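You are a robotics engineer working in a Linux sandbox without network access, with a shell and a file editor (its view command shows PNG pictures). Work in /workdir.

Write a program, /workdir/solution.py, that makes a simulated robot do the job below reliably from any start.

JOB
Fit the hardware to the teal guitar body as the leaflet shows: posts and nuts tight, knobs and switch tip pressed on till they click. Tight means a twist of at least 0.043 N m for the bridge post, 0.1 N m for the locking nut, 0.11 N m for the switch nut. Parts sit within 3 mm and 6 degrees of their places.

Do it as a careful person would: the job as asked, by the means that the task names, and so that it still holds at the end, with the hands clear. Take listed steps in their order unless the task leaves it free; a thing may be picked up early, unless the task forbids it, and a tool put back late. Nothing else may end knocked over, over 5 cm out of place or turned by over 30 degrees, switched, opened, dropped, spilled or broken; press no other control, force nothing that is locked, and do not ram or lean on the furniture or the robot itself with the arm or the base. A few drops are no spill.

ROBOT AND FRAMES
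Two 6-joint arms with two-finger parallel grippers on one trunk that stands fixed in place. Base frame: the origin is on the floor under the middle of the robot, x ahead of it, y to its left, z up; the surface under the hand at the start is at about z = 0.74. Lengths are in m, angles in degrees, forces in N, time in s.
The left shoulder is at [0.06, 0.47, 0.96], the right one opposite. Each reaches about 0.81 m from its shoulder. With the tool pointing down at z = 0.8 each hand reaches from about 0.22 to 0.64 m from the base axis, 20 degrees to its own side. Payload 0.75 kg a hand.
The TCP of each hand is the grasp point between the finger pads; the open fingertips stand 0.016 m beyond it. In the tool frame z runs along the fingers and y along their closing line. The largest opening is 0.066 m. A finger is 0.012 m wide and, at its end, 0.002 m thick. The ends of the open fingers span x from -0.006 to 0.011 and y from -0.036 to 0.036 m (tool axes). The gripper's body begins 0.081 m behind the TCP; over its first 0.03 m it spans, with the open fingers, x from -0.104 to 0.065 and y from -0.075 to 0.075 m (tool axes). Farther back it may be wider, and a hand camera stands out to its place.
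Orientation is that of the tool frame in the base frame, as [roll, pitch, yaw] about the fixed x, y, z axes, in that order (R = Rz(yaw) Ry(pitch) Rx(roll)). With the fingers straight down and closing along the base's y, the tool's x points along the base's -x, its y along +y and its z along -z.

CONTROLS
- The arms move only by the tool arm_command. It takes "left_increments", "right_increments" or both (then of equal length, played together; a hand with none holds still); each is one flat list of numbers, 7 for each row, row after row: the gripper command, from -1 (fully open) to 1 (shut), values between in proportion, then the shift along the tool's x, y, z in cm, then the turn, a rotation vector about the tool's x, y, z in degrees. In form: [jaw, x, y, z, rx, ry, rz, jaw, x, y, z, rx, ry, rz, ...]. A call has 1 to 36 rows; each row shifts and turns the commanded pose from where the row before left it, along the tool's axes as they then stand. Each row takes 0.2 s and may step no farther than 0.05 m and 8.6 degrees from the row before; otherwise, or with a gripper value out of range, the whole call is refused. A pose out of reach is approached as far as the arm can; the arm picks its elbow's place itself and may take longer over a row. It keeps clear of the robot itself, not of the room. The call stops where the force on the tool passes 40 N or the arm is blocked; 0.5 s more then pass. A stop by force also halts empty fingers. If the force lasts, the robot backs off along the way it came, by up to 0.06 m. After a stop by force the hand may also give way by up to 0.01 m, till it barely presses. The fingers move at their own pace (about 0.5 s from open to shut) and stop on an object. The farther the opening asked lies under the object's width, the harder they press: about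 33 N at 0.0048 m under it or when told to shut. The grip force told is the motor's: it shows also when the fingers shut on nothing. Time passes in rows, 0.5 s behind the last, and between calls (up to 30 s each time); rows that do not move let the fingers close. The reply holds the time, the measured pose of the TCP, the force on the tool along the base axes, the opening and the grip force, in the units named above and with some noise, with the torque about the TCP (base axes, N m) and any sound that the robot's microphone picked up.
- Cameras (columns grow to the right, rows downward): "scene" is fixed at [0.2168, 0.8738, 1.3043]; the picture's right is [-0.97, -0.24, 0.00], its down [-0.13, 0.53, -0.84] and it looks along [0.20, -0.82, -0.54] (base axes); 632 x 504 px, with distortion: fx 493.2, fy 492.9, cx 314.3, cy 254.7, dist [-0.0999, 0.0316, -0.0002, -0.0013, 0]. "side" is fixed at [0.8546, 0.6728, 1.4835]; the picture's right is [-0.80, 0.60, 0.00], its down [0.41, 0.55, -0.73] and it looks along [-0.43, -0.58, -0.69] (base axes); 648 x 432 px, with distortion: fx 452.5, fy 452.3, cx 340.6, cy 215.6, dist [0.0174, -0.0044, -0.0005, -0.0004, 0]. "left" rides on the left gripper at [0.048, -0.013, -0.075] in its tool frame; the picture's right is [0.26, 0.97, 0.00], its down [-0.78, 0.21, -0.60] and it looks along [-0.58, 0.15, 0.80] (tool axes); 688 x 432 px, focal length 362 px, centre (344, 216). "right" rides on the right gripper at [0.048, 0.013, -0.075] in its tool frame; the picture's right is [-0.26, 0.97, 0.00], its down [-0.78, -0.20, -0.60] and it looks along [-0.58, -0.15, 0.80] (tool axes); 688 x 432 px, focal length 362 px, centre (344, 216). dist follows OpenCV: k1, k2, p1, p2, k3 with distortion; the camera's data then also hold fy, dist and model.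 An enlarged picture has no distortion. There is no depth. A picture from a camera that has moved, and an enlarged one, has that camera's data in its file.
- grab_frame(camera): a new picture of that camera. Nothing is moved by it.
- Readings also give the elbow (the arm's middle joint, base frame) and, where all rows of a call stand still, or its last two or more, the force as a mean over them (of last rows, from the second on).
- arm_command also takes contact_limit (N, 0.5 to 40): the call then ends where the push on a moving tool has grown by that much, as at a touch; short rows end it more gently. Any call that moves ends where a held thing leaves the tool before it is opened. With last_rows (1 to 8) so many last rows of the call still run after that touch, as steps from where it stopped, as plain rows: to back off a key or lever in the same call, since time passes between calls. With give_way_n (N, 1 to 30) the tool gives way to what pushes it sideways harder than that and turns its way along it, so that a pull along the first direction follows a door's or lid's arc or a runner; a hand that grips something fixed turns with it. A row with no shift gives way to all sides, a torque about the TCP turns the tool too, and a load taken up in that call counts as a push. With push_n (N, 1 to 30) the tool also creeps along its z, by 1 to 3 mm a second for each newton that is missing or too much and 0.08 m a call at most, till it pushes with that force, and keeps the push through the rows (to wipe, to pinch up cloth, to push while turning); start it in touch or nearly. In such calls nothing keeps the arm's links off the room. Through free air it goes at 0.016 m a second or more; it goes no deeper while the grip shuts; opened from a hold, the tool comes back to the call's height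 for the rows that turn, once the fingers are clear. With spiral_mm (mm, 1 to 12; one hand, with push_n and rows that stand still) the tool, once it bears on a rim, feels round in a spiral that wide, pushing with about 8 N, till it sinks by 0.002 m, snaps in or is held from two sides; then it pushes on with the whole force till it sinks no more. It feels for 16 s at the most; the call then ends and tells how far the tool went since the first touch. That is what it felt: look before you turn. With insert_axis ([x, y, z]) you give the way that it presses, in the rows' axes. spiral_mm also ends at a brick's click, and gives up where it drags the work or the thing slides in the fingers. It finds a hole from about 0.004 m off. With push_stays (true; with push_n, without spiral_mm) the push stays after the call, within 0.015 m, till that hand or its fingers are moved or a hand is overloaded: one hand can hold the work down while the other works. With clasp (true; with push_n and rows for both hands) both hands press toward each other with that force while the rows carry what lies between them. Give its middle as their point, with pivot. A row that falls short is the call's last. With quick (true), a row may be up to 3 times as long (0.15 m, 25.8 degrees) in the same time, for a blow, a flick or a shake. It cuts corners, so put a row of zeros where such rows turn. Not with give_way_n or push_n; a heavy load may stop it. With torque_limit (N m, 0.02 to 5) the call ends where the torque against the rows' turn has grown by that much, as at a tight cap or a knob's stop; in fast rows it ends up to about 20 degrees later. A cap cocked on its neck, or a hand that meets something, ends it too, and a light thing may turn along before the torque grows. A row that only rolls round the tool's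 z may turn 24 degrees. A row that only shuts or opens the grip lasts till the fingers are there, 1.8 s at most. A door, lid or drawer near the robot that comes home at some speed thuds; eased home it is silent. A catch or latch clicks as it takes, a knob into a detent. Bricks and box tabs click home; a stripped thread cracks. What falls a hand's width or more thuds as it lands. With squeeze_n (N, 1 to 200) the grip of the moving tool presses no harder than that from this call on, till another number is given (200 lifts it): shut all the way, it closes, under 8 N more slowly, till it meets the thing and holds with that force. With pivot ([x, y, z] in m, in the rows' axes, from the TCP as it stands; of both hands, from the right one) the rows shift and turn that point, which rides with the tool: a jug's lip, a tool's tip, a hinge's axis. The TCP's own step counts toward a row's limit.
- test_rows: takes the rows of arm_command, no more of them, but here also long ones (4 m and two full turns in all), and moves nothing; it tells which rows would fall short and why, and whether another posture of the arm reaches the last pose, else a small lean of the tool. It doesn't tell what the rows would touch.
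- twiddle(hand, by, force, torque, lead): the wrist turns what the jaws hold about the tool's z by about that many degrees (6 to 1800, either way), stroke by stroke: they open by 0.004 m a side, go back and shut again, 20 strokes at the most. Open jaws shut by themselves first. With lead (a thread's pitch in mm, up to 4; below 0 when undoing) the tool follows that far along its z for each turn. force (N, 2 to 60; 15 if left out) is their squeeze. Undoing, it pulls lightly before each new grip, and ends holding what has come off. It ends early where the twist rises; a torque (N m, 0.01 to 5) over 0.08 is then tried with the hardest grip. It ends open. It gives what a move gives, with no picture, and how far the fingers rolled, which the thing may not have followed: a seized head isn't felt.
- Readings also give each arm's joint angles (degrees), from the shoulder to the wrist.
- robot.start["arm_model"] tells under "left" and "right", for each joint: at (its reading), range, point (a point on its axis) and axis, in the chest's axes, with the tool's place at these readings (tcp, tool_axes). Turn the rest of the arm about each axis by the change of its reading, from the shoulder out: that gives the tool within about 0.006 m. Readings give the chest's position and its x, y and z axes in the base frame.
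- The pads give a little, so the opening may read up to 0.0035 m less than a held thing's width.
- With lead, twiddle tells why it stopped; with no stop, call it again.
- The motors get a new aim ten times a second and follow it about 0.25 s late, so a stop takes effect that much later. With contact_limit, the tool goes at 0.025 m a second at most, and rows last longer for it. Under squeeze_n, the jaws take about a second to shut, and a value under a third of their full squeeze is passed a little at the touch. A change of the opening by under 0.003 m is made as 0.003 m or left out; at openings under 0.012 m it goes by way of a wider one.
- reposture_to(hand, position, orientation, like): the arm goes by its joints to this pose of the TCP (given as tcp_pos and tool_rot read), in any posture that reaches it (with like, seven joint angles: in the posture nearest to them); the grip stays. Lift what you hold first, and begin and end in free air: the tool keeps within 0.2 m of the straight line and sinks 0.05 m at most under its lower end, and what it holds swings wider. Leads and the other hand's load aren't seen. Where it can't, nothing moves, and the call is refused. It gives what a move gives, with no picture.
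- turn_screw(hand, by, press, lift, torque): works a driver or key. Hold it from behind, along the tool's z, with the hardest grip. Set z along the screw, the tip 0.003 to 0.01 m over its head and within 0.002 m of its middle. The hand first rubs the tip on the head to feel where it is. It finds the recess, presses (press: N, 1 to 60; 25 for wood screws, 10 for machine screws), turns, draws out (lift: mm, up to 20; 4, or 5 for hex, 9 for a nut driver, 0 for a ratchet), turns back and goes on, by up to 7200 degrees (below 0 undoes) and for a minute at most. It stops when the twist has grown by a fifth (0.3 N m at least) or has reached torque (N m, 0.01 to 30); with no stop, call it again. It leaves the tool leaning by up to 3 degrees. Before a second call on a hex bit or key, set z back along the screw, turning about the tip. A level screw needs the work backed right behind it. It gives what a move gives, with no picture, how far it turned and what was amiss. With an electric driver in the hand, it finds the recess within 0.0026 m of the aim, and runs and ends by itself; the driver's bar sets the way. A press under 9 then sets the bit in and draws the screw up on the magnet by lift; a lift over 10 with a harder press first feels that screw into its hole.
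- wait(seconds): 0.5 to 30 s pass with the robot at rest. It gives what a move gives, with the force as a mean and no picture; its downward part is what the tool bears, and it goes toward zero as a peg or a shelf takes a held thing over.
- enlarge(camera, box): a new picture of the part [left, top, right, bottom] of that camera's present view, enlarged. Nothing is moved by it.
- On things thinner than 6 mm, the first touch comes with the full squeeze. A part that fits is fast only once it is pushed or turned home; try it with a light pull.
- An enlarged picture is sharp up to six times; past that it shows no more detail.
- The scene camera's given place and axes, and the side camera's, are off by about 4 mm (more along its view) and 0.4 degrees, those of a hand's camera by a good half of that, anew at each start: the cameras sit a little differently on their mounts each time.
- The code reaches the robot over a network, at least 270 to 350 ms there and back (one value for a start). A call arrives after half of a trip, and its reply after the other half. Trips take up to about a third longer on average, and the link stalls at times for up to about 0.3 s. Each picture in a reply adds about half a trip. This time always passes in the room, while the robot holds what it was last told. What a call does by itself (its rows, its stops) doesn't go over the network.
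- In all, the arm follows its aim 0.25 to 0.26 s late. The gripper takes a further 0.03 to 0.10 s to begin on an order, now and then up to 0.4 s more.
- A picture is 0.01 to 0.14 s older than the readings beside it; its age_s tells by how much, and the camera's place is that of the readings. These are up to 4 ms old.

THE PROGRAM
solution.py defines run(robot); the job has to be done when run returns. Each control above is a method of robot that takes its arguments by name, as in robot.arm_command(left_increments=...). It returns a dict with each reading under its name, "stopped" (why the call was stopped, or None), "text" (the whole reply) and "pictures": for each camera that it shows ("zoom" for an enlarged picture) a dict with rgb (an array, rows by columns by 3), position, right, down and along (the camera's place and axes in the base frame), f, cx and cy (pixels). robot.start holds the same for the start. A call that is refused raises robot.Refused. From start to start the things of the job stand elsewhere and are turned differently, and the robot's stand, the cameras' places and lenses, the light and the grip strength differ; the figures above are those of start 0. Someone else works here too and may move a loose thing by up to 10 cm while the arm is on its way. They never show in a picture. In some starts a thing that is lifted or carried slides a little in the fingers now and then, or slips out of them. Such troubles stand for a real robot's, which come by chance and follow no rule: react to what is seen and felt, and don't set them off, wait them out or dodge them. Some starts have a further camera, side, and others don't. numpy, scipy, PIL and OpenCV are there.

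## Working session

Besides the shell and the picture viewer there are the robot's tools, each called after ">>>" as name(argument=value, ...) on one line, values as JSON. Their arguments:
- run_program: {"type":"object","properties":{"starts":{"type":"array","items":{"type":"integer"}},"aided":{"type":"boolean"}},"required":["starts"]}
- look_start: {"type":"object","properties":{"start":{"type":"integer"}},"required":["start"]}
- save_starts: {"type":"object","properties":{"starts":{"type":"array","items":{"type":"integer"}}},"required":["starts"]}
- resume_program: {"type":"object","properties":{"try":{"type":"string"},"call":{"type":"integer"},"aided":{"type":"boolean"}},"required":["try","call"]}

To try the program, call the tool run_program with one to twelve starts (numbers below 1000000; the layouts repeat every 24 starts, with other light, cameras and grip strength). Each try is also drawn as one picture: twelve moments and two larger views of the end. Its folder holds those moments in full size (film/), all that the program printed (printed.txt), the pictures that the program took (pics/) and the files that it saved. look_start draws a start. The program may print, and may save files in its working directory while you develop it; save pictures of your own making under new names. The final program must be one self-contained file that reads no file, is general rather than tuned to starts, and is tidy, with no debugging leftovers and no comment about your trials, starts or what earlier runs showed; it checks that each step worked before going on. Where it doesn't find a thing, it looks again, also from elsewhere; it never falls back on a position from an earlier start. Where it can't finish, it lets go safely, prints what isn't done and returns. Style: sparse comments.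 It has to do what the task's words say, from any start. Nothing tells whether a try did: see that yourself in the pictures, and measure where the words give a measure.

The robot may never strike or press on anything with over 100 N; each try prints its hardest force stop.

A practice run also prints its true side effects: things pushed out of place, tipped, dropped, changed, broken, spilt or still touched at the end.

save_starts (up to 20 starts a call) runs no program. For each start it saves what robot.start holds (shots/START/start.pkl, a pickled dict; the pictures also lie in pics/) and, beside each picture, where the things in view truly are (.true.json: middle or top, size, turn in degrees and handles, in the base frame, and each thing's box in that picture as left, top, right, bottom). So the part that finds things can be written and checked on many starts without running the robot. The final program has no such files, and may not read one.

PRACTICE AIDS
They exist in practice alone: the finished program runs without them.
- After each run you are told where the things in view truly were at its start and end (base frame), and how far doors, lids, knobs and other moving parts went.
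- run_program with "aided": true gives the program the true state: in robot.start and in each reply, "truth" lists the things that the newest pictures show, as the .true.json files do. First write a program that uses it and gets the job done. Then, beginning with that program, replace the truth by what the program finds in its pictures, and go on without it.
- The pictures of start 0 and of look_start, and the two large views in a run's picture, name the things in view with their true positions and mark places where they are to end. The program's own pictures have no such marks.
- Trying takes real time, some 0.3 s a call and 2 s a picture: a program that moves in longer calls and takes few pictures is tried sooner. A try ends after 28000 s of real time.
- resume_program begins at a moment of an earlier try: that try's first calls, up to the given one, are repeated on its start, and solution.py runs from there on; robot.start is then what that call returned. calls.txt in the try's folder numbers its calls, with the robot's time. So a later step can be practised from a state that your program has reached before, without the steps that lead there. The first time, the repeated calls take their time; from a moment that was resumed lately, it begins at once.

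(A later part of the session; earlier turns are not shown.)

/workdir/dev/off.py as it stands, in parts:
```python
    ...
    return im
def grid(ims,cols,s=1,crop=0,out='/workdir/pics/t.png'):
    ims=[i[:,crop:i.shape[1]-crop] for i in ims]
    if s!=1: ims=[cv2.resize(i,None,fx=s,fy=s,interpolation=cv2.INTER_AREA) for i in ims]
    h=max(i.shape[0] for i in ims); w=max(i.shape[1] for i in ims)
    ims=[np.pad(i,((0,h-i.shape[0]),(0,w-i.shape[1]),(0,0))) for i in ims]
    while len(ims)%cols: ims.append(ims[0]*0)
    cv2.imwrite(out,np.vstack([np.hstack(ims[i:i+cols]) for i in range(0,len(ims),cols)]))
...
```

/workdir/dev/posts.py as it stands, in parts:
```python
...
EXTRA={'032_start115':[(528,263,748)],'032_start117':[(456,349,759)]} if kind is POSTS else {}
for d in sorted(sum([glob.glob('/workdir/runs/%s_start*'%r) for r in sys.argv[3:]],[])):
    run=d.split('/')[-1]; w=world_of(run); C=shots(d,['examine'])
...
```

>>> run_program(starts=[1006,1001,1009,1023,1008])

```text
start 1006: the program ran to its end; ended at 2991 s after 1536 calls; force stops 0; side effects: none; picture: runs/037_start1006/film.png
truly, at the start (base frame, m): covered pickup middle [0.327, -0.29, 0.753], turned -95.0 degrees; pickup ring middle [0.698, -0.328, 0.744], turned -100.0 degrees; brass spacer middle [0.509, 0.417, 0.744], turned -7.0 degrees; covered pickup middle [0.328, -0.421, 0.753], turned -125.0 degrees; pickup ring middle [0.434, -0.302, 0.744], turned -54.0 degrees; brass spacer middle [0.264, 0.046, 0.744], turned -165.0 degrees; bridge middle [0.263, -0.319, 0.746], turned -5.0 degrees; tailpiece middle [0.314, -0.518, 0.747], turned -132.0 degrees; switch washer middle [0.435, 0.264, 0.759], turned -90.0 degrees; finger guard middle [0.589, -0.412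, 0.755], turned -86.0 degrees; bridge post middle [0.337, 0.362, 0.758], turned -109.0 degrees; locking nut middle [0.576, 0.31, 0.756], turned -25.0 degrees; bridge post middle [0.638, 0.271, 0.748], turned -159.0 degrees; locking nut middle [0.579, 0.262, 0.756], turned -173.0 degrees; control knob middle [0.637, 0.318, 0.747], turned 82.0 degrees; control knob middle [0.375, 0.225, 0.752], turned -32.0 degrees
truly, at the end (base frame, m): covered pickup middle [0.439, -0.019, 0.791], turned 89.0 degrees; pickup ring middle [0.438, -0.117, 0.794], turned -91.0 degrees; brass spacer middle [0.4, 0.071, 0.794], turned 34.0 degrees; covered pickup middle [0.439, -0.116, 0.791], turned -91.0 degrees; pickup ring middle [0.439, -0.019, 0.794], turned 89.0 degrees; bridge middle [0.44, 0.028, 0.803], turned 89.0 degrees; tailpiece middle [0.442, 0.072, 0.805], turned 89.0 degrees; switch washer middle [0.513, -0.184, 0.791], turned -55.0 degrees; finger guard middle [0.363, -0.081, 0.799], turned -91.0 degrees; bridge post middle [0.403, 0.028, 0.796], turned -124.0 degrees; locking nut middle [0.482, 0.071, 0.815], turned 141.0 degrees; bridge post middle [0.477, 0.027, 0.796], turned -170.0 degrees; locking nut middle [0.4, 0.072, 0.815], turned 4.0 degrees; control knob middle [0.342, 0.018, 0.799], turned 39.0 degrees; control knob middle [0.323, 0.066, 0.799], turned -51.0 degrees; control knob middle [0.332, 0.117, 0.799], turned -67.0 degrees
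the arm was stopped on its way; trying again
the tailpiece has shifted in the fingers; trying again
the hand did not get there; trying again
something is in the way; trying again
All parts are fitted.

start 1001: the program ran to its end; ended at 3077 s after 1643 calls; force stops 0; side effects: none; picture: runs/037_start1001/film.png
truly, at the start (base frame, m): covered pickup middle [0.387, -0.427, 0.753], turned -52.0 degrees; pickup ring middle [0.539, -0.191, 0.744], turned -114.0 degrees; brass spacer middle [0.513, 0.323, 0.744], turned -150.0 degrees; covered pickup middle [0.513, -0.382, 0.753], turned 95.0 degrees; pickup ring middle [0.485, -0.271, 0.744], turned -90.0 degrees; brass spacer middle [0.529, 0.462, 0.754], turned -40.0 degrees; bridge middle [0.337, -0.274, 0.746], turned -25.0 degrees; tailpiece middle [0.713, -0.322, 0.747], turned -15.0 degrees; switch washer middle [0.485, 0.364, 0.759], turned -90.0 degrees; finger guard middle [0.625, -0.318, 0.755], turned -101.0 degrees; bridge post middle [0.661, 0.319, 0.748], turned -175.0 degrees; locking nut middle [0.495, 0.447, 0.756], turned -88.0 degrees; bridge post middle [0.304, 0.209, 0.748], turned 53.0 degrees; locking nut middle [0.441, 0.366, 0.756], turned -175.0 degrees; control knob middle [0.588, 0.352, 0.757], turned 160.0 degrees; control knob middle [0.498, 0.5, 0.757], turned 17.0 degrees
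truly, at the end (base frame, m): covered pickup middle [0.49, -0.017, 0.791], turned 91.0 degrees; pickup ring middle [0.49, -0.016, 0.794], turned -89.0 degrees; covered pickup middle [0.489, 0.082, 0.791], turned -90.0 degrees; pickup ring middle [0.489, 0.081, 0.794], turned 91.0 degrees; brass spacer middle [0.529, 0.171, 0.794], turned -70.0 degrees; bridge middle [0.489, 0.127, 0.803], turned 90.0 degrees; tailpiece middle [0.489, 0.171, 0.805], turned 90.0 degrees; switch washer middle [0.566, -0.082, 0.791], turned -76.0 degrees; finger guard middle [0.415, 0.017, 0.799], turned -90.0 degrees; bridge post middle [0.452, 0.127, 0.796], turned -76.0 degrees; locking nut middle [0.448, 0.171, 0.815], turned 90.0 degrees; bridge post middle [0.526, 0.127, 0.796], turned -119.0 degrees; locking nut middle [0.53, 0.171, 0.815], turned 3.0 degrees; control knob middle [0.378, 0.214, 0.799], turned 124.0 degrees; control knob middle [0.371, 0.163, 0.799], turned -31.0 degrees; control knob middle [0.414, 0.252, 0.799], turned 159.0 degrees
All parts are fitted.

start 1009: the program ran to its end; ended at 3002 s after 1628 calls; force stops 0; side effects: none; picture: runs/037_start1009/film.png
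truly, at the start (base frame, m): covered pickup middle [0.587, -0.436, 0.753], turned 69.0 degrees; pickup ring middle [0.375, -0.236, 0.744], turned -85.0 degrees; brass spacer middle [0.628, 0.314, 0.754], turned 114.0 degrees; covered pickup middle [0.427, -0.448, 0.753], turned 53.0 degrees; pickup ring middle [0.504, -0.349, 0.744], turned -84.0 degrees; brass spacer middle [0.398, 0.466, 0.744], turned -17.0 degrees; bridge middle [0.361, -0.338, 0.746], turned -170.0 degrees; tailpiece middle [0.698, -0.287, 0.747], turned 34.0 degrees; switch washer middle [0.485, 0.314, 0.759], turned -90.0 degrees; finger guard middle [0.606, -0.274, 0.755], turned -105.0 degrees; bridge post middle [0.662, 0.266, 0.748], turned 143.0 degrees; locking nut middle [0.513, 0.431, 0.756], turned 149.0 degrees; bridge post middle [0.528, 0.394, 0.758], turned 176.0 degrees; locking nut middle [0.586, 0.37, 0.756], turned 130.0 degrees; control knob middle [0.402, 0.421, 0.757], turned -90.0 degrees; control knob middle [0.303, 0.308, 0.747], turned -74.0 degrees
truly, at the end (base frame, m): covered pickup middle [0.489, 0.031, 0.791], turned 91.0 degrees; pickup ring middle [0.49, -0.066, 0.794], turned 90.0 degrees; brass spacer middle [0.529, 0.122, 0.794], turned 94.0 degrees; covered pickup middle [0.49, -0.066, 0.791], turned -90.0 degrees; pickup ring middle [0.489, 0.03, 0.794], turned 91.0 degrees; brass spacer middle [0.447, 0.121, 0.794], turned -156.0 degrees; bridge middle [0.489, 0.077, 0.803], turned -89.0 degrees; tailpiece middle [0.489, 0.121, 0.805], turned -89.0 degrees; switch washer middle [0.566, -0.131, 0.791], turned 135.0 degrees; finger guard middle [0.415, -0.033, 0.799], turned -90.0 degrees; bridge post middle [0.526, 0.077, 0.796], turned -166.0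 degrees; locking nut middle [0.448, 0.121, 0.815], turned -70.0 degrees; bridge post middle [0.452, 0.077, 0.796], turned -150.0 degrees; locking nut middle [0.53, 0.122, 0.815], turned -63.0 degrees; control knob middle [0.414, 0.203, 0.799], turned -130.0 degrees; control knob middle [0.371, 0.113, 0.799], turned -118.0 degrees
the switch nut did not catch; trying again
the switch nut has shifted in the fingers; trying again
All parts are fitted.

start 1023: the program ran to its end; ended at 2963 s after 1627 calls; force stops 0; side effects: none; picture: runs/037_start1023/film.png
truly, at the start (base frame, m): covered pickup middle [0.392, -0.339, 0.753], turned 78.0 degrees; pickup ring middle [0.506, -0.341, 0.744], turned -91.0 degrees; brass spacer middle [0.524, 0.329, 0.754], turned -3.0 degrees; covered pickup middle [0.402, -0.431, 0.753], turned -4.0 degrees; pickup ring middle [0.499, -0.415, 0.744], turned -88.0 degrees; brass spacer middle [0.312, 0.05, 0.744], turned -78.0 degrees; bridge middle [0.402, -0.57, 0.746], turned 155.0 degrees; tailpiece middle [0.72, -0.375, 0.747], turned 68.0 degrees; switch washer middle [0.485, 0.214, 0.759], turned -90.0 degrees; finger guard middle [0.598, -0.424, 0.755], turned -96.0 degrees; bridge post middle [0.325, 0.287, 0.748], turned 21.0 degrees; locking nut middle [0.593, 0.285, 0.756], turned 74.0 degrees; bridge post middle [0.295, 0.11, 0.748], turned -90.0 degrees; locking nut middle [0.694, 0.141, 0.746], turned -138.0 degrees; control knob middle [0.37, 0.35, 0.757], turned 0.0 degrees; control knob middle [0.428, 0.242, 0.757], turned 114.0 degrees
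truly, at the end (base frame, m): covered pickup middle [0.489, -0.168, 0.791], turned 90.0 degrees; pickup ring middle [0.489, -0.069, 0.794], turned -90.0 degrees; brass spacer middle [0.448, 0.02, 0.794], turned -34.0 degrees; covered pickup middle [0.488, -0.07, 0.791], turned -90.0 degrees; pickup ring middle [0.489, -0.168, 0.794], turned -90.0 degrees; brass spacer middle [0.529, 0.02, 0.794], turned -123.0 degrees; bridge middle [0.489, -0.024, 0.803], turned -90.0 degrees; tailpiece middle [0.488, 0.02, 0.805], turned 90.0 degrees; switch washer middle [0.565, -0.233, 0.791], turned 44.0 degrees; finger guard middle [0.414, -0.134, 0.799], turned -90.0 degrees; bridge post middle [0.452, -0.024, 0.796], turned -150.0 degrees; locking nut middle [0.53, 0.02, 0.815], turned 178.0 degrees; bridge post middle [0.526, -0.024, 0.796], turned 45.0 degrees; locking nut middle [0.448, 0.02, 0.815], turned -12.0 degrees; control knob middle [0.415, 0.102, 0.799], turned -12.0 degrees; control knob middle [0.371, 0.013, 0.799], turned 97.0 degrees
the bridge post is not where it was; trying again
All parts are fitted.

start 1008: the program ran to its end; ended at 3196 s after 1815 calls; force stops 0; side effects: none; picture: runs/037_start1008/film.png
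truly, at the start (base frame, m): covered pickup middle [0.384, -0.225, 0.753], turned 88.0 degrees; pickup ring middle [0.5, -0.275, 0.744], turned -92.0 degrees; brass spacer middle [0.413, 0.316, 0.754], turned 58.0 degrees; covered pickup middle [0.347, -0.441, 0.753], turned -135.0 degrees; pickup ring middle [0.362, -0.298, 0.744], turned 79.0 degrees; brass spacer middle [0.761, 0.301, 0.744], turned -143.0 degrees; bridge middle [0.536, -0.444, 0.746], turned -96.0 degrees; tailpiece middle [0.436, -0.369, 0.747], turned -93.0 degrees; switch washer middle [0.485, 0.314, 0.759], turned -90.0 degrees; finger guard middle [0.6, -0.34, 0.755], turned -82.0 degrees; bridge post middle [0.389, 0.379, 0.758], turned 133.0 degrees; locking nut middle [0.507, 0.423, 0.756], turned -113.0 degrees; bridge post middle [0.328, 0.289, 0.748], turned 159.0 degrees; locking nut middle [0.606, 0.386, 0.756], turned 37.0 degrees; control knob middle [0.434, 0.398, 0.757], turned 112.0 degrees; control knob middle [0.688, 0.354, 0.747], turned -90.0 degrees
truly, at the end (base frame, m): covered pickup middle [0.491, -0.07, 0.791], turned 90.0 degrees; pickup ring middle [0.491, -0.07, 0.794], turned -90.0 degrees; brass spacer middle [0.449, 0.118, 0.794], turned 13.0 degrees; covered pickup middle [0.49, 0.029, 0.791], turned -89.0 degrees; pickup ring middle [0.49, 0.028, 0.794], turned -89.0 degrees; brass spacer middle [0.532, 0.119, 0.794], turned 130.0 degrees; bridge middle [0.491, 0.075, 0.803], turned 90.0 degrees; tailpiece middle [0.489, 0.119, 0.805], turned 90.0 degrees; switch washer middle [0.568, -0.134, 0.791], turned 30.0 degrees; finger guard middle [0.416, -0.035, 0.799], turned -90.0 degrees; bridge post middle [0.527, 0.075, 0.796], turned 120.0 degrees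; locking nut middle [0.449, 0.119, 0.815], turned 22.0 degrees; bridge post middle [0.453, 0.075, 0.796], turned 75.0 degrees; locking nut middle [0.531, 0.119, 0.815], turned 8.0 degrees; control knob middle [0.416, 0.201, 0.799], turned 75.0 degrees; control knob middle [0.38, 0.162, 0.799], turned -164.0 degrees
All parts are fitted.
```

```bash
cd /workdir; awk 'NR%15==1' /tmp/rss037.txt | cut -c1-90; awk '{if($4>m)m=$4}END{print "max rss",m}' /tmp/rss037.txt; for n in 1006 1001 1009 1023 1008; do ls -l --time-style=+%T runs/037_start$n/calls.txt | awk '{print $6}'; echo "snaps: $(grep -c snap runs/037_start$n/calls.txt)"; done; ls runs/037_start1006 runs/037_start1006/film; head -c 600 runs/037_start1006/calls.txt; ls runs/037_start1006/pics | wc -l; df -h /workdir | tail -1
```

```text
03:58:59 413 3570 26156 16656 4296 3932 3524 3436 3340 2584 
04:04:00 1740 2243 329344 321908 318984 317088 309204 26156 21144 16452 
04:09:00 1711 2273 332820 324000 309928 298872 297384 26156 21760 16512 
04:14:01 1735 2248 332820 324000 310892 304364 297392 26156 21744 16532 
04:19:01 1803 2181 382676 332828 324008 316328 313044 26156 21776 16564 
04:24:02 1719 2264 339476 327764 316120 314164 298888 26156 21168 16592 
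04:29:02 1718 2266 339476 327764 316124 314168 298888 26156 21168 16600 
04:34:02 1701 2282 327768 327012 314168 304444 300844 26156 21664 16608 
04:39:03 1936 2048 419364 403488 380336 327768 300844 26156 21816 16624 
04:44:03 1869 2114 375912 367884 337560 336352 314300 26156 21828 16764 
04:49:04 1798 2186 338668 337560 336352 336328 321992 26156 21816 16772 
04:54:04 1799 2185 338668 337560 336352 336336 321992 26156 21212 16776 
04:59:04 1272 2711 338668 337560 321992 26156 21768 16780 16696 16636 
05:04:05 407 3577 26156 17600 16576 4308 3916 3524 3468 2524 
max rss 450512
00:00:00
snaps: 0
00:00:00
snaps: 0
00:00:00
snaps: 0
00:00:00
snaps: 0
00:00:00
snaps: 0
runs/037_start1006:
calls.txt
film
film.png
pics
printed.txt
solution.py

runs/037_start1006/film:
00_0s.png
01_52s.png
02_154s.png
03_242s.png
04_415s.png
05_799s.png
06_985s.png
07_1350s.png
08_1663s.png
09_2046s.png
10_2802s.png
11_2991s.png
1 1.0 s reposture_to
2 3.2 s arm_command
3 4.3 s reposture_to
4 6.8 s arm_command
5 11.1 s arm_command
6 11.5 s grab_frame
7 14.3 s arm_command
8 14.7 s grab_frame
9 17.3 s arm_command
10 17.7 s grab_frame
11 20.1 s arm_command
12 20.5 s grab_frame
13 23.7 s arm_command
14 24.2 s grab_frame
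15 26.5 s arm_command
16 26.9 s grab_frame
17 30.0 s arm_command
18 30.3 s grab_frame
19 33.2 s arm_command
20 33.5 s grab_frame
21 36.4 s arm_command
22 36.8 s grab_frame
23 39.7 s arm_command
24 40.0 s grab_frame
25 42.8 s arm_command
26 43.2 s grab_frame
27 46.3 s arm_command
28 46.7 s grab_frame
29 49.2590
/dev/vda        252G   17G   65G  20% /
```

View /workdir/runs/037_start1006/film.png

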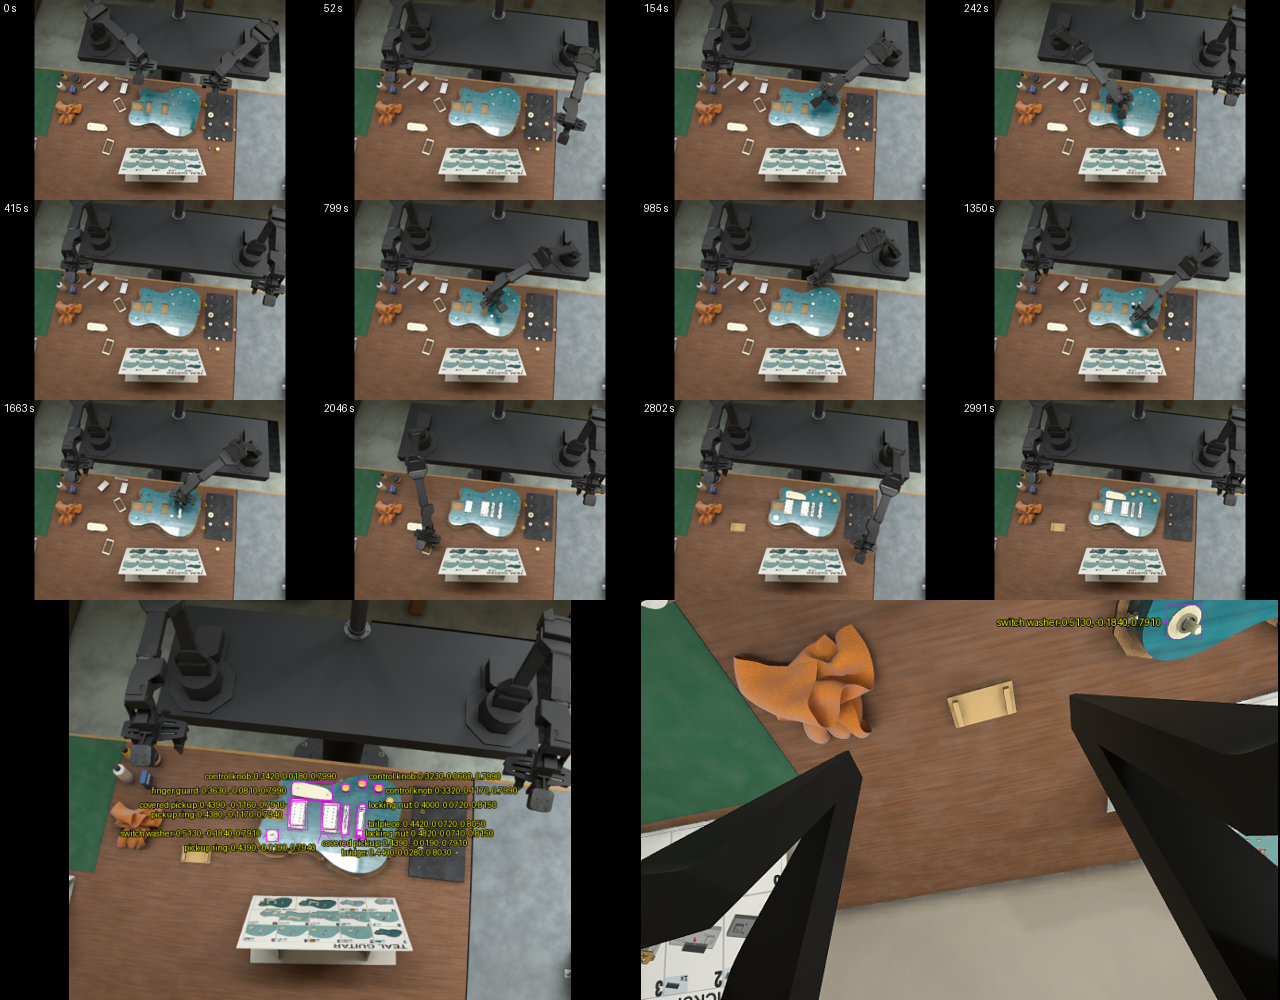

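```bash
cd /workdir; ls runs/037_start1006/pics | tail -8; cat > dev/endview.py <<'E'
# endview.py RUN : the close-ups after the last five presses and the switch nut, one row per start
import sys,glob,cv2,numpy as np,re
rows=[]
for d in sorted(glob.glob('/workdir/runs/%s_start*'%sys.argv[1])):
    F=sorted([f for f in glob.glob(d+'/pics/*') if f.endswith(('.png','.jpg'))],key=lambda f:int(re.findall(r'\d+',f.split('/')[-1])[0]))
    ims=[cv2.imread(f) for f in F[-6:]]
    last=cv2.imread(sorted(glob.glob(d+'/film/*.png'))[-1]); ims.append(last)
    ims=[cv2.resize(i,(int(i.shape[1]*150/i.shape[0]),150),interpolation=cv2.INTER_AREA) for i in ims]
    r=np.hstack(ims); cv2.putText(r,d.split('start')[-1],(3,16),0,.6,(0,255,255),2); rows.append(r)
w=max(r.shape[1] for r in rows); cv2.imwrite('/workdir/pics/t.png',np.vstack([np.pad(r,((0,2),(0,w-r.shape[1]),(0,0))) for r in rows]))
E
python dev/endview.py 037
```

```text
982_zoom.json
982_zoom.png
983_zoom.json
983_zoom.png
995_zoom.json
995_zoom.png
999_zoom.json
999_zoom.png
```

View /workdir/pics/t.png

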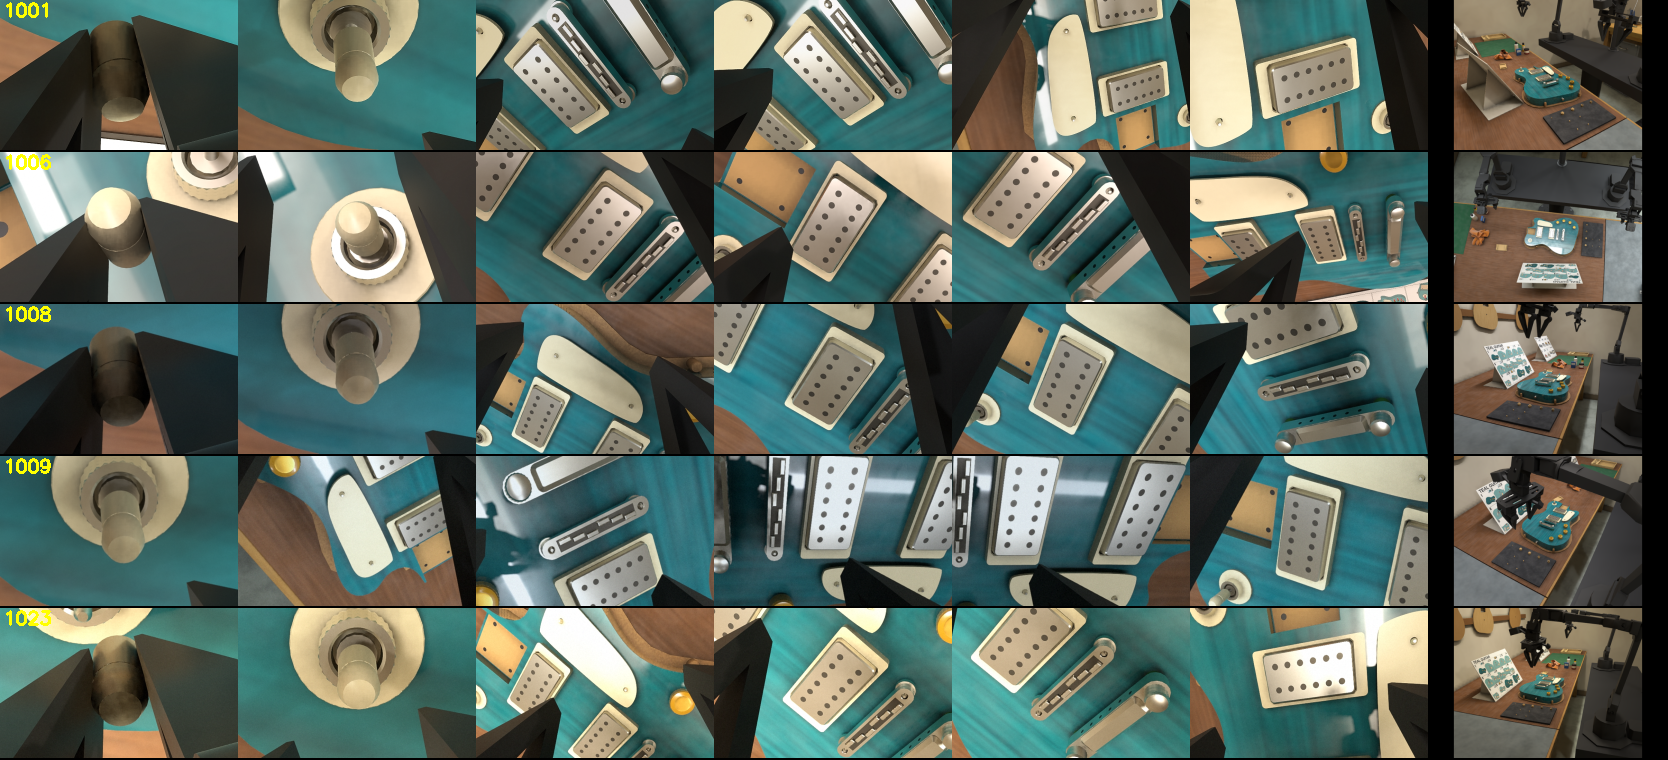

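>>> run_program(starts=[1010,1011,1013,1014,1016,1019,1020,1022,1028])

```text
start 1010: the program ran to its end; ended at 3153 s after 1625 calls; force stops 0; side effects: none; picture: runs/038_start1010/film.png
truly, at the start (base frame, m): covered pickup middle [0.376, -0.269, 0.753], turned 95.0 degrees; pickup ring middle [0.492, -0.255, 0.744], turned -19.0 degrees; brass spacer middle [0.703, 0.215, 0.744], turned -37.0 degrees; covered pickup middle [0.391, -0.339, 0.753], turned -101.0 degrees; pickup ring middle [0.424, -0.466, 0.744], turned 131.0 degrees; brass spacer middle [0.637, 0.275, 0.747], turned -152.0 degrees; bridge middle [0.385, -0.39, 0.746], turned -90.0 degrees; tailpiece middle [0.537, -0.382, 0.747], turned 148.0 degrees; switch washer middle [0.485, 0.314, 0.759], turned -90.0 degrees; finger guard middle [0.625, -0.276, 0.755], turned -101.0 degrees; bridge post middle [0.618, 0.433, 0.758], turned -118.0 degrees; locking nut middle [0.47, 0.354, 0.756], turned 73.0 degrees; bridge post middle [0.684, 0.367, 0.748], turned 18.0 degrees; locking nut middle [0.31, 0.178, 0.746], turned 112.0 degrees; control knob middle [0.503, 0.404, 0.757], turned 129.0 degrees; control knob middle [0.345, 0.435, 0.757], turned -108.0 degrees
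truly, at the end (base frame, m): covered pickup middle [0.489, 0.031, 0.791], turned -90.0 degrees; pickup ring middle [0.489, -0.069, 0.794], turned -90.0 degrees; brass spacer middle [0.448, 0.121, 0.794], turned -91.0 degrees; covered pickup middle [0.489, -0.068, 0.791], turned 90.0 degrees; pickup ring middle [0.489, 0.031, 0.794], turned -91.0 degrees; brass spacer middle [0.531, 0.12, 0.794], turned 73.0 degrees; bridge middle [0.49, 0.076, 0.803], turned 90.0 degrees; tailpiece middle [0.49, 0.121, 0.805], turned -90.0 degrees; switch washer middle [0.565, -0.133, 0.791], turned 107.0 degrees; finger guard middle [0.414, -0.033, 0.799], turned -90.0 degrees; bridge post middle [0.526, 0.076, 0.796], turned 149.0 degrees; locking nut middle [0.448, 0.12, 0.815], turned -122.0 degrees; bridge post middle [0.452, 0.076, 0.796], turned -76.0 degrees; locking nut middle [0.53, 0.12, 0.815], turned -87.0 degrees; control knob middle [0.415, 0.202, 0.799], turned 101.0 degrees; control knob middle [0.379, 0.164, 0.799], turned -157.0 degrees
All parts are fitted.

start 1011: the program ran to its end; ended at 3168 s after 1635 calls; force stops 0; side effects: none; picture: runs/038_start1011/film.png
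truly, at the start (base frame, m): covered pickup middle [0.365, -0.476, 0.753], turned 139.0 degrees; pickup ring middle [0.555, -0.412, 0.744], turned -177.0 degrees; brass spacer middle [0.596, 0.273, 0.747], turned 3.0 degrees; covered pickup middle [0.461, -0.466, 0.753], turned 88.0 degrees; pickup ring middle [0.479, -0.294, 0.744], turned 69.0 degrees; brass spacer middle [0.391, 0.419, 0.754], turned 174.0 degrees; bridge middle [0.422, -0.388, 0.746], turned -59.0 degrees; tailpiece middle [0.327, -0.317, 0.747], turned -2.0 degrees; switch washer middle [0.485, 0.314, 0.759], turned -90.0 degrees; finger guard middle [0.703, -0.308, 0.755], turned -122.0 degrees; bridge post middle [0.558, 0.374, 0.758], turned 138.0 degrees; locking nut middle [0.723, 0.293, 0.746], turned -165.0 degrees; bridge post middle [0.649, 0.44, 0.748], turned 47.0 degrees; locking nut middle [0.585, 0.419, 0.756], turned 60.0 degrees; control knob middle [0.312, 0.279, 0.747], turned -79.0 degrees; control knob middle [0.305, 0.402, 0.747], turned -29.0 degrees
truly, at the end (base frame, m): covered pickup middle [0.488, -0.068, 0.791], turned -90.0 degrees; pickup ring middle [0.488, 0.031, 0.794], turned -91.0 degrees; brass spacer middle [0.448, 0.12, 0.794], turned 179.0 degrees; covered pickup middle [0.488, 0.031, 0.791], turned 90.0 degrees; pickup ring middle [0.488, -0.068, 0.794], turned 90.0 degrees; brass spacer middle [0.53, 0.12, 0.794], turned -92.0 degrees; bridge middle [0.489, 0.076, 0.803], turned 89.0 degrees; tailpiece middle [0.49, 0.12, 0.805], turned 89.0 degrees; switch washer middle [0.564, -0.133, 0.791], turned 89.0 degrees; finger guard middle [0.413, -0.033, 0.799], turned -90.0 degrees; bridge post middle [0.526, 0.076, 0.796], turned -150.0 degrees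; locking nut middle [0.53, 0.12, 0.815], turned -71.0 degrees; bridge post middle [0.452, 0.076, 0.796], turned -166.0 degrees; locking nut middle [0.448, 0.12, 0.815], turned -177.0 degrees; control knob middle [0.371, 0.113, 0.799], turned -145.0 degrees; control knob middle [0.379, 0.164, 0.799], turned -51.0 degrees
the bridge post is not where it was; trying again
All parts are fitted.

start 1013: the program ran to its end; ended at 3087 s after 1689 calls; force stops 0; side effects: none; picture: runs/038_start1013/film.png
truly, at the start (base frame, m): covered pickup middle [0.378, -0.355, 0.753], turned -163.0 degrees; pickup ring middle [0.509, -0.303, 0.744], turned -78.0 degrees; brass spacer middle [0.447, 0.414, 0.744], turned -71.0 degrees; covered pickup middle [0.538, -0.478, 0.753], turned -26.0 degrees; pickup ring middle [0.506, -0.392, 0.744], turned -94.0 degrees; brass spacer middle [0.559, 0.338, 0.754], turned 119.0 degrees; bridge middle [0.404, -0.505, 0.746], turned 3.0 degrees; tailpiece middle [0.692, -0.43, 0.747], turned 29.0 degrees; switch washer middle [0.485, 0.264, 0.759], turned -90.0 degrees; finger guard middle [0.616, -0.372, 0.755], turned -90.0 degrees; bridge post middle [0.603, 0.368, 0.758], turned 164.0 degrees; locking nut middle [0.705, 0.257, 0.746], turned -58.0 degrees; bridge post middle [0.558, 0.404, 0.758], turned -117.0 degrees; locking nut middle [0.749, 0.281, 0.746], turned 11.0 degrees; control knob middle [0.335, 0.413, 0.753], turned -178.0 degrees; control knob middle [0.299, 0.325, 0.747], turned -173.0 degrees
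truly, at the end (base frame, m): covered pickup middle [0.489, -0.02, 0.791], turned -90.0 degrees; pickup ring middle [0.489, -0.02, 0.794], turned 90.0 degrees; brass spacer middle [0.449, 0.071, 0.794], turned -72.0 degrees; covered pickup middle [0.489, -0.118, 0.791], turned 90.0 degrees; pickup ring middle [0.489, -0.119, 0.794], turned -90.0 degrees; brass spacer middle [0.53, 0.07, 0.794], turned 101.0 degrees; bridge middle [0.49, 0.026, 0.803], turned 90.0 degrees; tailpiece middle [0.489, 0.07, 0.805], turned -91.0 degrees; switch washer middle [0.565, -0.183, 0.791], turned -178.0 degrees; finger guard middle [0.415, -0.083, 0.799], turned -90.0 degrees; bridge post middle [0.453, 0.026, 0.796], turned -165.0 degrees; locking nut middle [0.449, 0.07, 0.815], turned 81.0 degrees; bridge post middle [0.527, 0.026, 0.796], turned 164.0 degrees; locking nut middle [0.531, 0.07, 0.815], turned 66.0 degrees; control knob middle [0.392, 0.015, 0.799], turned 30.0 degrees; control knob middle [0.372, 0.063, 0.799], turned 156.0 degrees
the finger guard has shifted in the fingers; trying again
All parts are fitted.

start 1014: the program ran to its end; ended at 3338 s after 1803 calls; force stops 0; side effects: none; picture: runs/038_start1014/film.png
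truly, at the start (base frame, m): covered pickup middle [0.336, -0.331, 0.753], turned -42.0 degrees; pickup ring middle [0.693, -0.462, 0.744], turned 8.0 degrees; brass spacer middle [0.312, 0.159, 0.744], turned -69.0 degrees; covered pickup middle [0.453, -0.293, 0.753], turned 13.0 degrees; pickup ring middle [0.503, -0.392, 0.744], turned -82.0 degrees; brass spacer middle [0.315, 0.325, 0.744], turned -102.0 degrees; bridge middle [0.35, -0.436, 0.746], turned 44.0 degrees; tailpiece middle [0.349, -0.535, 0.747], turned -70.0 degrees; switch washer middle [0.485, 0.264, 0.759], turned -90.0 degrees; finger guard middle [0.603, -0.402, 0.755], turned -76.0 degrees; bridge post middle [0.57, 0.339, 0.758], turned -113.0 degrees; locking nut middle [0.446, 0.225, 0.746], turned 115.0 degrees; bridge post middle [0.675, 0.282, 0.748], turned -97.0 degrees; locking nut middle [0.313, 0.413, 0.746], turned 169.0 degrees; control knob middle [0.53, 0.328, 0.757], turned 23.0 degrees; control knob middle [0.638, 0.293, 0.753], turned -89.0 degrees
truly, at the end (base frame, m): covered pickup middle [0.49, -0.117, 0.791], turned -90.0 degrees; pickup ring middle [0.49, -0.117, 0.794], turned 90.0 degrees; brass spacer middle [0.449, 0.071, 0.794], turned -111.0 degrees; covered pickup middle [0.49, -0.019, 0.791], turned 91.0 degrees; pickup ring middle [0.489, -0.018, 0.794], turned 91.0 degrees; brass spacer middle [0.53, 0.071, 0.794], turned -32.0 degrees; bridge middle [0.49, 0.027, 0.803], turned -90.0 degrees; tailpiece middle [0.489, 0.071, 0.805], turned -90.0 degrees; switch washer middle [0.566, -0.182, 0.791], turned 66.0 degrees; finger guard middle [0.415, -0.083, 0.799], turned -89.0 degrees; bridge post middle [0.453, 0.027, 0.796], turned -106.0 degrees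; locking nut middle [0.449, 0.071, 0.815], turned -5.0 degrees; bridge post middle [0.527, 0.027, 0.796], turned -161.0 degrees; locking nut middle [0.53, 0.071, 0.815], turned -10.0 degrees; control knob middle [0.372, 0.063, 0.799], turned -12.0 degrees; control knob middle [0.392, 0.015, 0.799], turned 151.0 degrees
the bridge post is not where it was; trying again
All parts are fitted.

start 1016: the program ran to its end; ended at 3059 s after 1578 calls; force stops 0; side effects: none; picture: runs/038_start1016/film.png
truly, at the start (base frame, m): covered pickup middle [0.276, -0.338, 0.753], turned -7.0 degrees; pickup ring middle [0.424, -0.295, 0.744], turned -93.0 degrees; brass spacer middle [0.701, 0.301, 0.744], turned -163.0 degrees; covered pickup middle [0.312, -0.514, 0.753], turned -46.0 degrees; pickup ring middle [0.681, -0.318, 0.744], turned -5.0 degrees; brass spacer middle [0.444, 0.411, 0.747], turned 0.0 degrees; bridge middle [0.357, -0.38, 0.746], turned -149.0 degrees; tailpiece middle [0.449, -0.451, 0.747], turned -89.0 degrees; switch washer middle [0.435, 0.264, 0.759], turned -90.0 degrees; finger guard middle [0.562, -0.334, 0.755], turned -80.0 degrees; bridge post middle [0.364, 0.225, 0.748], turned 2.0 degrees; locking nut middle [0.393, 0.266, 0.756], turned -1.0 degrees; bridge post middle [0.275, 0.3, 0.748], turned 0.0 degrees; locking nut middle [0.609, 0.361, 0.746], turned 140.0 degrees; control knob middle [0.392, 0.336, 0.757], turned 134.0 degrees; control knob middle [0.257, 0.373, 0.747], turned -75.0 degrees
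truly, at the end (base frame, m): covered pickup middle [0.44, -0.118, 0.791], turned -90.0 degrees; pickup ring middle [0.439, -0.021, 0.794], turned 90.0 degrees; brass spacer middle [0.48, 0.072, 0.794], turned -145.0 degrees; covered pickup middle [0.439, -0.02, 0.791], turned 90.0 degrees; pickup ring middle [0.44, -0.118, 0.794], turned 90.0 degrees; brass spacer middle [0.397, 0.071, 0.794], turned -75.0 degrees; bridge middle [0.439, 0.027, 0.803], turned 90.0 degrees; tailpiece middle [0.438, 0.07, 0.805], turned 90.0 degrees; switch washer middle [0.516, -0.183, 0.791], turned 177.0 degrees; finger guard middle [0.364, -0.084, 0.799], turned -90.0 degrees; bridge post middle [0.476, 0.027, 0.796], turned -104.0 degrees; locking nut middle [0.398, 0.07, 0.815], turned 151.0 degrees; bridge post middle [0.402, 0.026, 0.796], turned 48.0 degrees; locking nut middle [0.48, 0.071, 0.815], turned 4.0 degrees; control knob middle [0.364, 0.152, 0.799], turned 113.0 degrees; control knob middle [0.341, 0.015, 0.799], turned 120.0 degrees
All parts are fitted.

start 1019: the program ran to its end; ended at 3048 s after 1636 calls; force stops 0; side effects: none; picture: runs/038_start1019/film.png
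truly, at the start (base frame, m): covered pickup middle [0.336, -0.463, 0.753], turned -126.0 degrees; pickup ring middle [0.602, -0.25, 0.744], turned -118.0 degrees; brass spacer middle [0.643, 0.401, 0.747], turned -97.0 degrees; covered pickup middle [0.451, -0.482, 0.753], turned -41.0 degrees; pickup ring middle [0.37, -0.257, 0.744], turned 121.0 degrees; brass spacer middle [0.408, 0.295, 0.754], turned -97.0 degrees; bridge middle [0.506, -0.405, 0.746], turned -99.0 degrees; tailpiece middle [0.695, -0.342, 0.747], turned -15.0 degrees; switch washer middle [0.485, 0.314, 0.759], turned -90.0 degrees; finger guard middle [0.603, -0.377, 0.755], turned -79.0 degrees; bridge post middle [0.299, 0.426, 0.748], turned -2.0 degrees; locking nut middle [0.403, 0.324, 0.756], turned 93.0 degrees; bridge post middle [0.312, 0.389, 0.748], turned 0.0 degrees; locking nut middle [0.493, 0.268, 0.746], turned -170.0 degrees; control knob middle [0.536, 0.395, 0.757], turned 52.0 degrees; control knob middle [0.683, 0.29, 0.747], turned 17.0 degrees
truly, at the end (base frame, m): covered pickup middle [0.49, 0.028, 0.791], turned 90.0 degrees; pickup ring middle [0.49, -0.07, 0.794], turned -90.0 degrees; brass spacer middle [0.45, 0.119, 0.794], turned -88.0 degrees; covered pickup middle [0.489, -0.07, 0.791], turned -90.0 degrees; pickup ring middle [0.489, 0.028, 0.794], turned -90.0 degrees; bridge middle [0.491, 0.075, 0.803], turned 90.0 degrees; tailpiece middle [0.49, 0.119, 0.805], turned -90.0 degrees; switch washer middle [0.566, -0.134, 0.791], turned -76.0 degrees; finger guard middle [0.415, -0.035, 0.799], turned -90.0 degrees; bridge post middle [0.527, 0.075, 0.796], turned -105.0 degrees; locking nut middle [0.449, 0.119, 0.815], turned -16.0 degrees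; bridge post middle [0.453, 0.075, 0.796], turned 105.0 degrees; locking nut middle [0.531, 0.119, 0.815], turned 93.0 degrees; control knob middle [0.416, 0.201, 0.799], turned 13.0 degrees; control knob middle [0.372, 0.112, 0.799], turned -52.0 degrees; control knob middle [0.392, 0.064, 0.799], turned 62.0 degrees
the finger guard has shifted in the fingers; trying again
All parts are fitted.

start 1020: the program ran to its end; ended at 3435 s after 1830 calls; force stops 0; side effects: none; picture: runs/038_start1020/film.png
truly, at the start (base frame, m): covered pickup middle [0.354, -0.245, 0.753], turned -76.0 degrees; pickup ring middle [0.571, -0.296, 0.744], turned -29.0 degrees; brass spacer middle [0.712, 0.363, 0.744], turned 58.0 degrees; covered pickup middle [0.347, -0.318, 0.753], turned -69.0 degrees; pickup ring middle [0.362, -0.481, 0.744], turned 73.0 degrees; brass spacer middle [0.582, 0.383, 0.754], turned -166.0 degrees; bridge middle [0.362, -0.394, 0.746], turned 56.0 degrees; tailpiece middle [0.491, -0.404, 0.747], turned 54.0 degrees; switch washer middle [0.485, 0.314, 0.759], turned -90.0 degrees; finger guard middle [0.686, -0.306, 0.755], turned -51.0 degrees; bridge post middle [0.611, 0.327, 0.758], turned 105.0 degrees; locking nut middle [0.362, 0.275, 0.746], turned -135.0 degrees; bridge post middle [0.491, 0.4, 0.758], turned 163.0 degrees; locking nut middle [0.61, 0.275, 0.746], turned -82.0 degrees; control knob middle [0.381, 0.375, 0.757], turned 12.0 degrees; control knob middle [0.302, 0.413, 0.747], turned 131.0 degrees
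truly, at the end (base frame, m): covered pickup middle [0.489, 0.03, 0.791], turned 90.0 degrees; pickup ring middle [0.49, -0.069, 0.794], turned -90.0 degrees; brass spacer middle [0.53, 0.12, 0.794], turned 65.0 degrees; covered pickup middle [0.49, -0.068, 0.791], turned 90.0 degrees; pickup ring middle [0.489, 0.03, 0.794], turned -89.0 degrees; brass spacer middle [0.449, 0.12, 0.794], turned 167.0 degrees; bridge middle [0.489, 0.076, 0.803], turned -90.0 degrees; tailpiece middle [0.489, 0.121, 0.805], turned -91.0 degrees; switch washer middle [0.567, -0.132, 0.791], turned 106.0 degrees; finger guard middle [0.415, -0.034, 0.799], turned -90.0 degrees; bridge post middle [0.526, 0.077, 0.796], turned -150.0 degrees; locking nut middle [0.448, 0.12, 0.815], turned -65.0 degrees; bridge post middle [0.452, 0.076, 0.796], turned 164.0 degrees; locking nut middle [0.53, 0.121, 0.815], turned 63.0 degrees; control knob middle [0.415, 0.202, 0.799], turned -3.0 degrees; control knob middle [0.371, 0.113, 0.799], turned 98.0 degrees
the bridge post is not where it was; trying again
the bridge post is not where it was; trying again
All parts are fitted.

start 1022: the program ran to its end; ended at 3355 s after 1798 calls; force stops 0; side effects: none; picture: runs/038_start1022/film.png
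truly, at the start (base frame, m): covered pickup middle [0.364, -0.296, 0.753], turned -170.0 degrees; pickup ring middle [0.482, -0.285, 0.744], turned -87.0 degrees; brass spacer middle [0.417, 0.321, 0.754], turned 165.0 degrees; covered pickup middle [0.346, -0.4, 0.753], turned -109.0 degrees; pickup ring middle [0.498, -0.378, 0.744], turned -86.0 degrees; brass spacer middle [0.45, 0.398, 0.754], turned -66.0 degrees; bridge middle [0.419, -0.5, 0.746], turned 179.0 degrees; tailpiece middle [0.495, -0.51, 0.747], turned -90.0 degrees; switch washer middle [0.485, 0.264, 0.759], turned -90.0 degrees; finger guard middle [0.605, -0.374, 0.755], turned -79.0 degrees; bridge post middle [0.386, 0.423, 0.747], turned 79.0 degrees; locking nut middle [0.43, 0.216, 0.746], turned 18.0 degrees; bridge post middle [0.62, 0.345, 0.758], turned 168.0 degrees; locking nut middle [0.54, 0.403, 0.756], turned 63.0 degrees; control knob middle [0.305, 0.296, 0.747], turned -21.0 degrees; control knob middle [0.351, 0.357, 0.757], turned 134.0 degrees
truly, at the end (base frame, m): covered pickup middle [0.49, -0.02, 0.791], turned -90.0 degrees; pickup ring middle [0.491, -0.019, 0.794], turned -90.0 degrees; brass spacer middle [0.53, 0.07, 0.794], turned 110.0 degrees; covered pickup middle [0.49, -0.118, 0.791], turned -90.0 degrees; pickup ring middle [0.49, -0.118, 0.794], turned -90.0 degrees; brass spacer middle [0.448, 0.07, 0.794], turned -85.0 degrees; bridge middle [0.49, 0.026, 0.803], turned -90.0 degrees; tailpiece middle [0.489, 0.07, 0.805], turned 90.0 degrees; switch washer middle [0.565, -0.183, 0.791], turned 175.0 degrees; finger guard middle [0.415, -0.084, 0.799], turned -90.0 degrees; bridge post middle [0.526, 0.026, 0.796], turned -151.0 degrees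; locking nut middle [0.53, 0.07, 0.815], turned 153.0 degrees; bridge post middle [0.452, 0.026, 0.796], turned -72.0 degrees; locking nut middle [0.448, 0.07, 0.815], turned -148.0 degrees; control knob middle [0.391, 0.014, 0.799], turned 78.0 degrees; control knob middle [0.415, 0.151, 0.799], turned 101.0 degrees
the bridge post is not where it was; trying again
the bridge post did not catch; trying again
the spacer has shifted in the fingers; trying again
the pickup ring is not where it was; trying again
All parts are fitted.

start 1028: the program ran to its end; ended at 3385 s after 1808 calls; force stops 0; side effects: none; picture: runs/038_start1028/film.png
truly, at the start (base frame, m): covered pickup middle [0.435, -0.35, 0.753], turned 65.0 degrees; pickup ring middle [0.483, -0.442, 0.744], turned 104.0 degrees; brass spacer middle [0.322, 0.282, 0.744], turned -128.0 degrees; covered pickup middle [0.466, -0.553, 0.753], turned -32.0 degrees; pickup ring middle [0.639, -0.524, 0.744], turned -82.0 degrees; brass spacer middle [0.392, 0.243, 0.754], turned 100.0 degrees; bridge middle [0.374, -0.468, 0.746], turned -7.0 degrees; tailpiece middle [0.78, -0.405, 0.747], turned -172.0 degrees; switch washer middle [0.485, 0.214, 0.759], turned -90.0 degrees; finger guard middle [0.668, -0.421, 0.755], turned -81.0 degrees; bridge post middle [0.396, 0.32, 0.758], turned -75.0 degrees; locking nut middle [0.518, 0.304, 0.756], turned 5.0 degrees; bridge post middle [0.408, 0.284, 0.758], turned -133.0 degrees; locking nut middle [0.342, 0.33, 0.756], turned -17.0 degrees; control knob middle [0.409, 0.176, 0.753], turned -51.0 degrees; control knob middle [0.637, 0.299, 0.753], turned -26.0 degrees
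truly, at the end (base frame, m): covered pickup middle [0.49, -0.168, 0.791], turned 90.0 degrees; pickup ring middle [0.491, -0.07, 0.794], turned 89.0 degrees; brass spacer middle [0.532, 0.02, 0.794], turned 163.0 degrees; covered pickup middle [0.491, -0.07, 0.791], turned 90.0 degrees; pickup ring middle [0.49, -0.169, 0.794], turned -90.0 degrees; brass spacer middle [0.449, 0.021, 0.794], turned 145.0 degrees; bridge middle [0.491, -0.024, 0.803], turned 90.0 degrees; tailpiece middle [0.49, 0.02, 0.805], turned 91.0 degrees; switch washer middle [0.566, -0.233, 0.791], turned 137.0 degrees; finger guard middle [0.415, -0.134, 0.799], turned -90.0 degrees; bridge post middle [0.528, -0.024, 0.796], turned -105.0 degrees; locking nut middle [0.532, 0.02, 0.815], turned 114.0 degrees; bridge post middle [0.454, -0.024, 0.796], turned -62.0 degrees; locking nut middle [0.45, 0.02, 0.815], turned -47.0 degrees; control knob middle [0.417, 0.102, 0.799], turned -40.0 degrees; control knob middle [0.373, 0.013, 0.799], turned -153.0 degrees
All parts are fitted.
```

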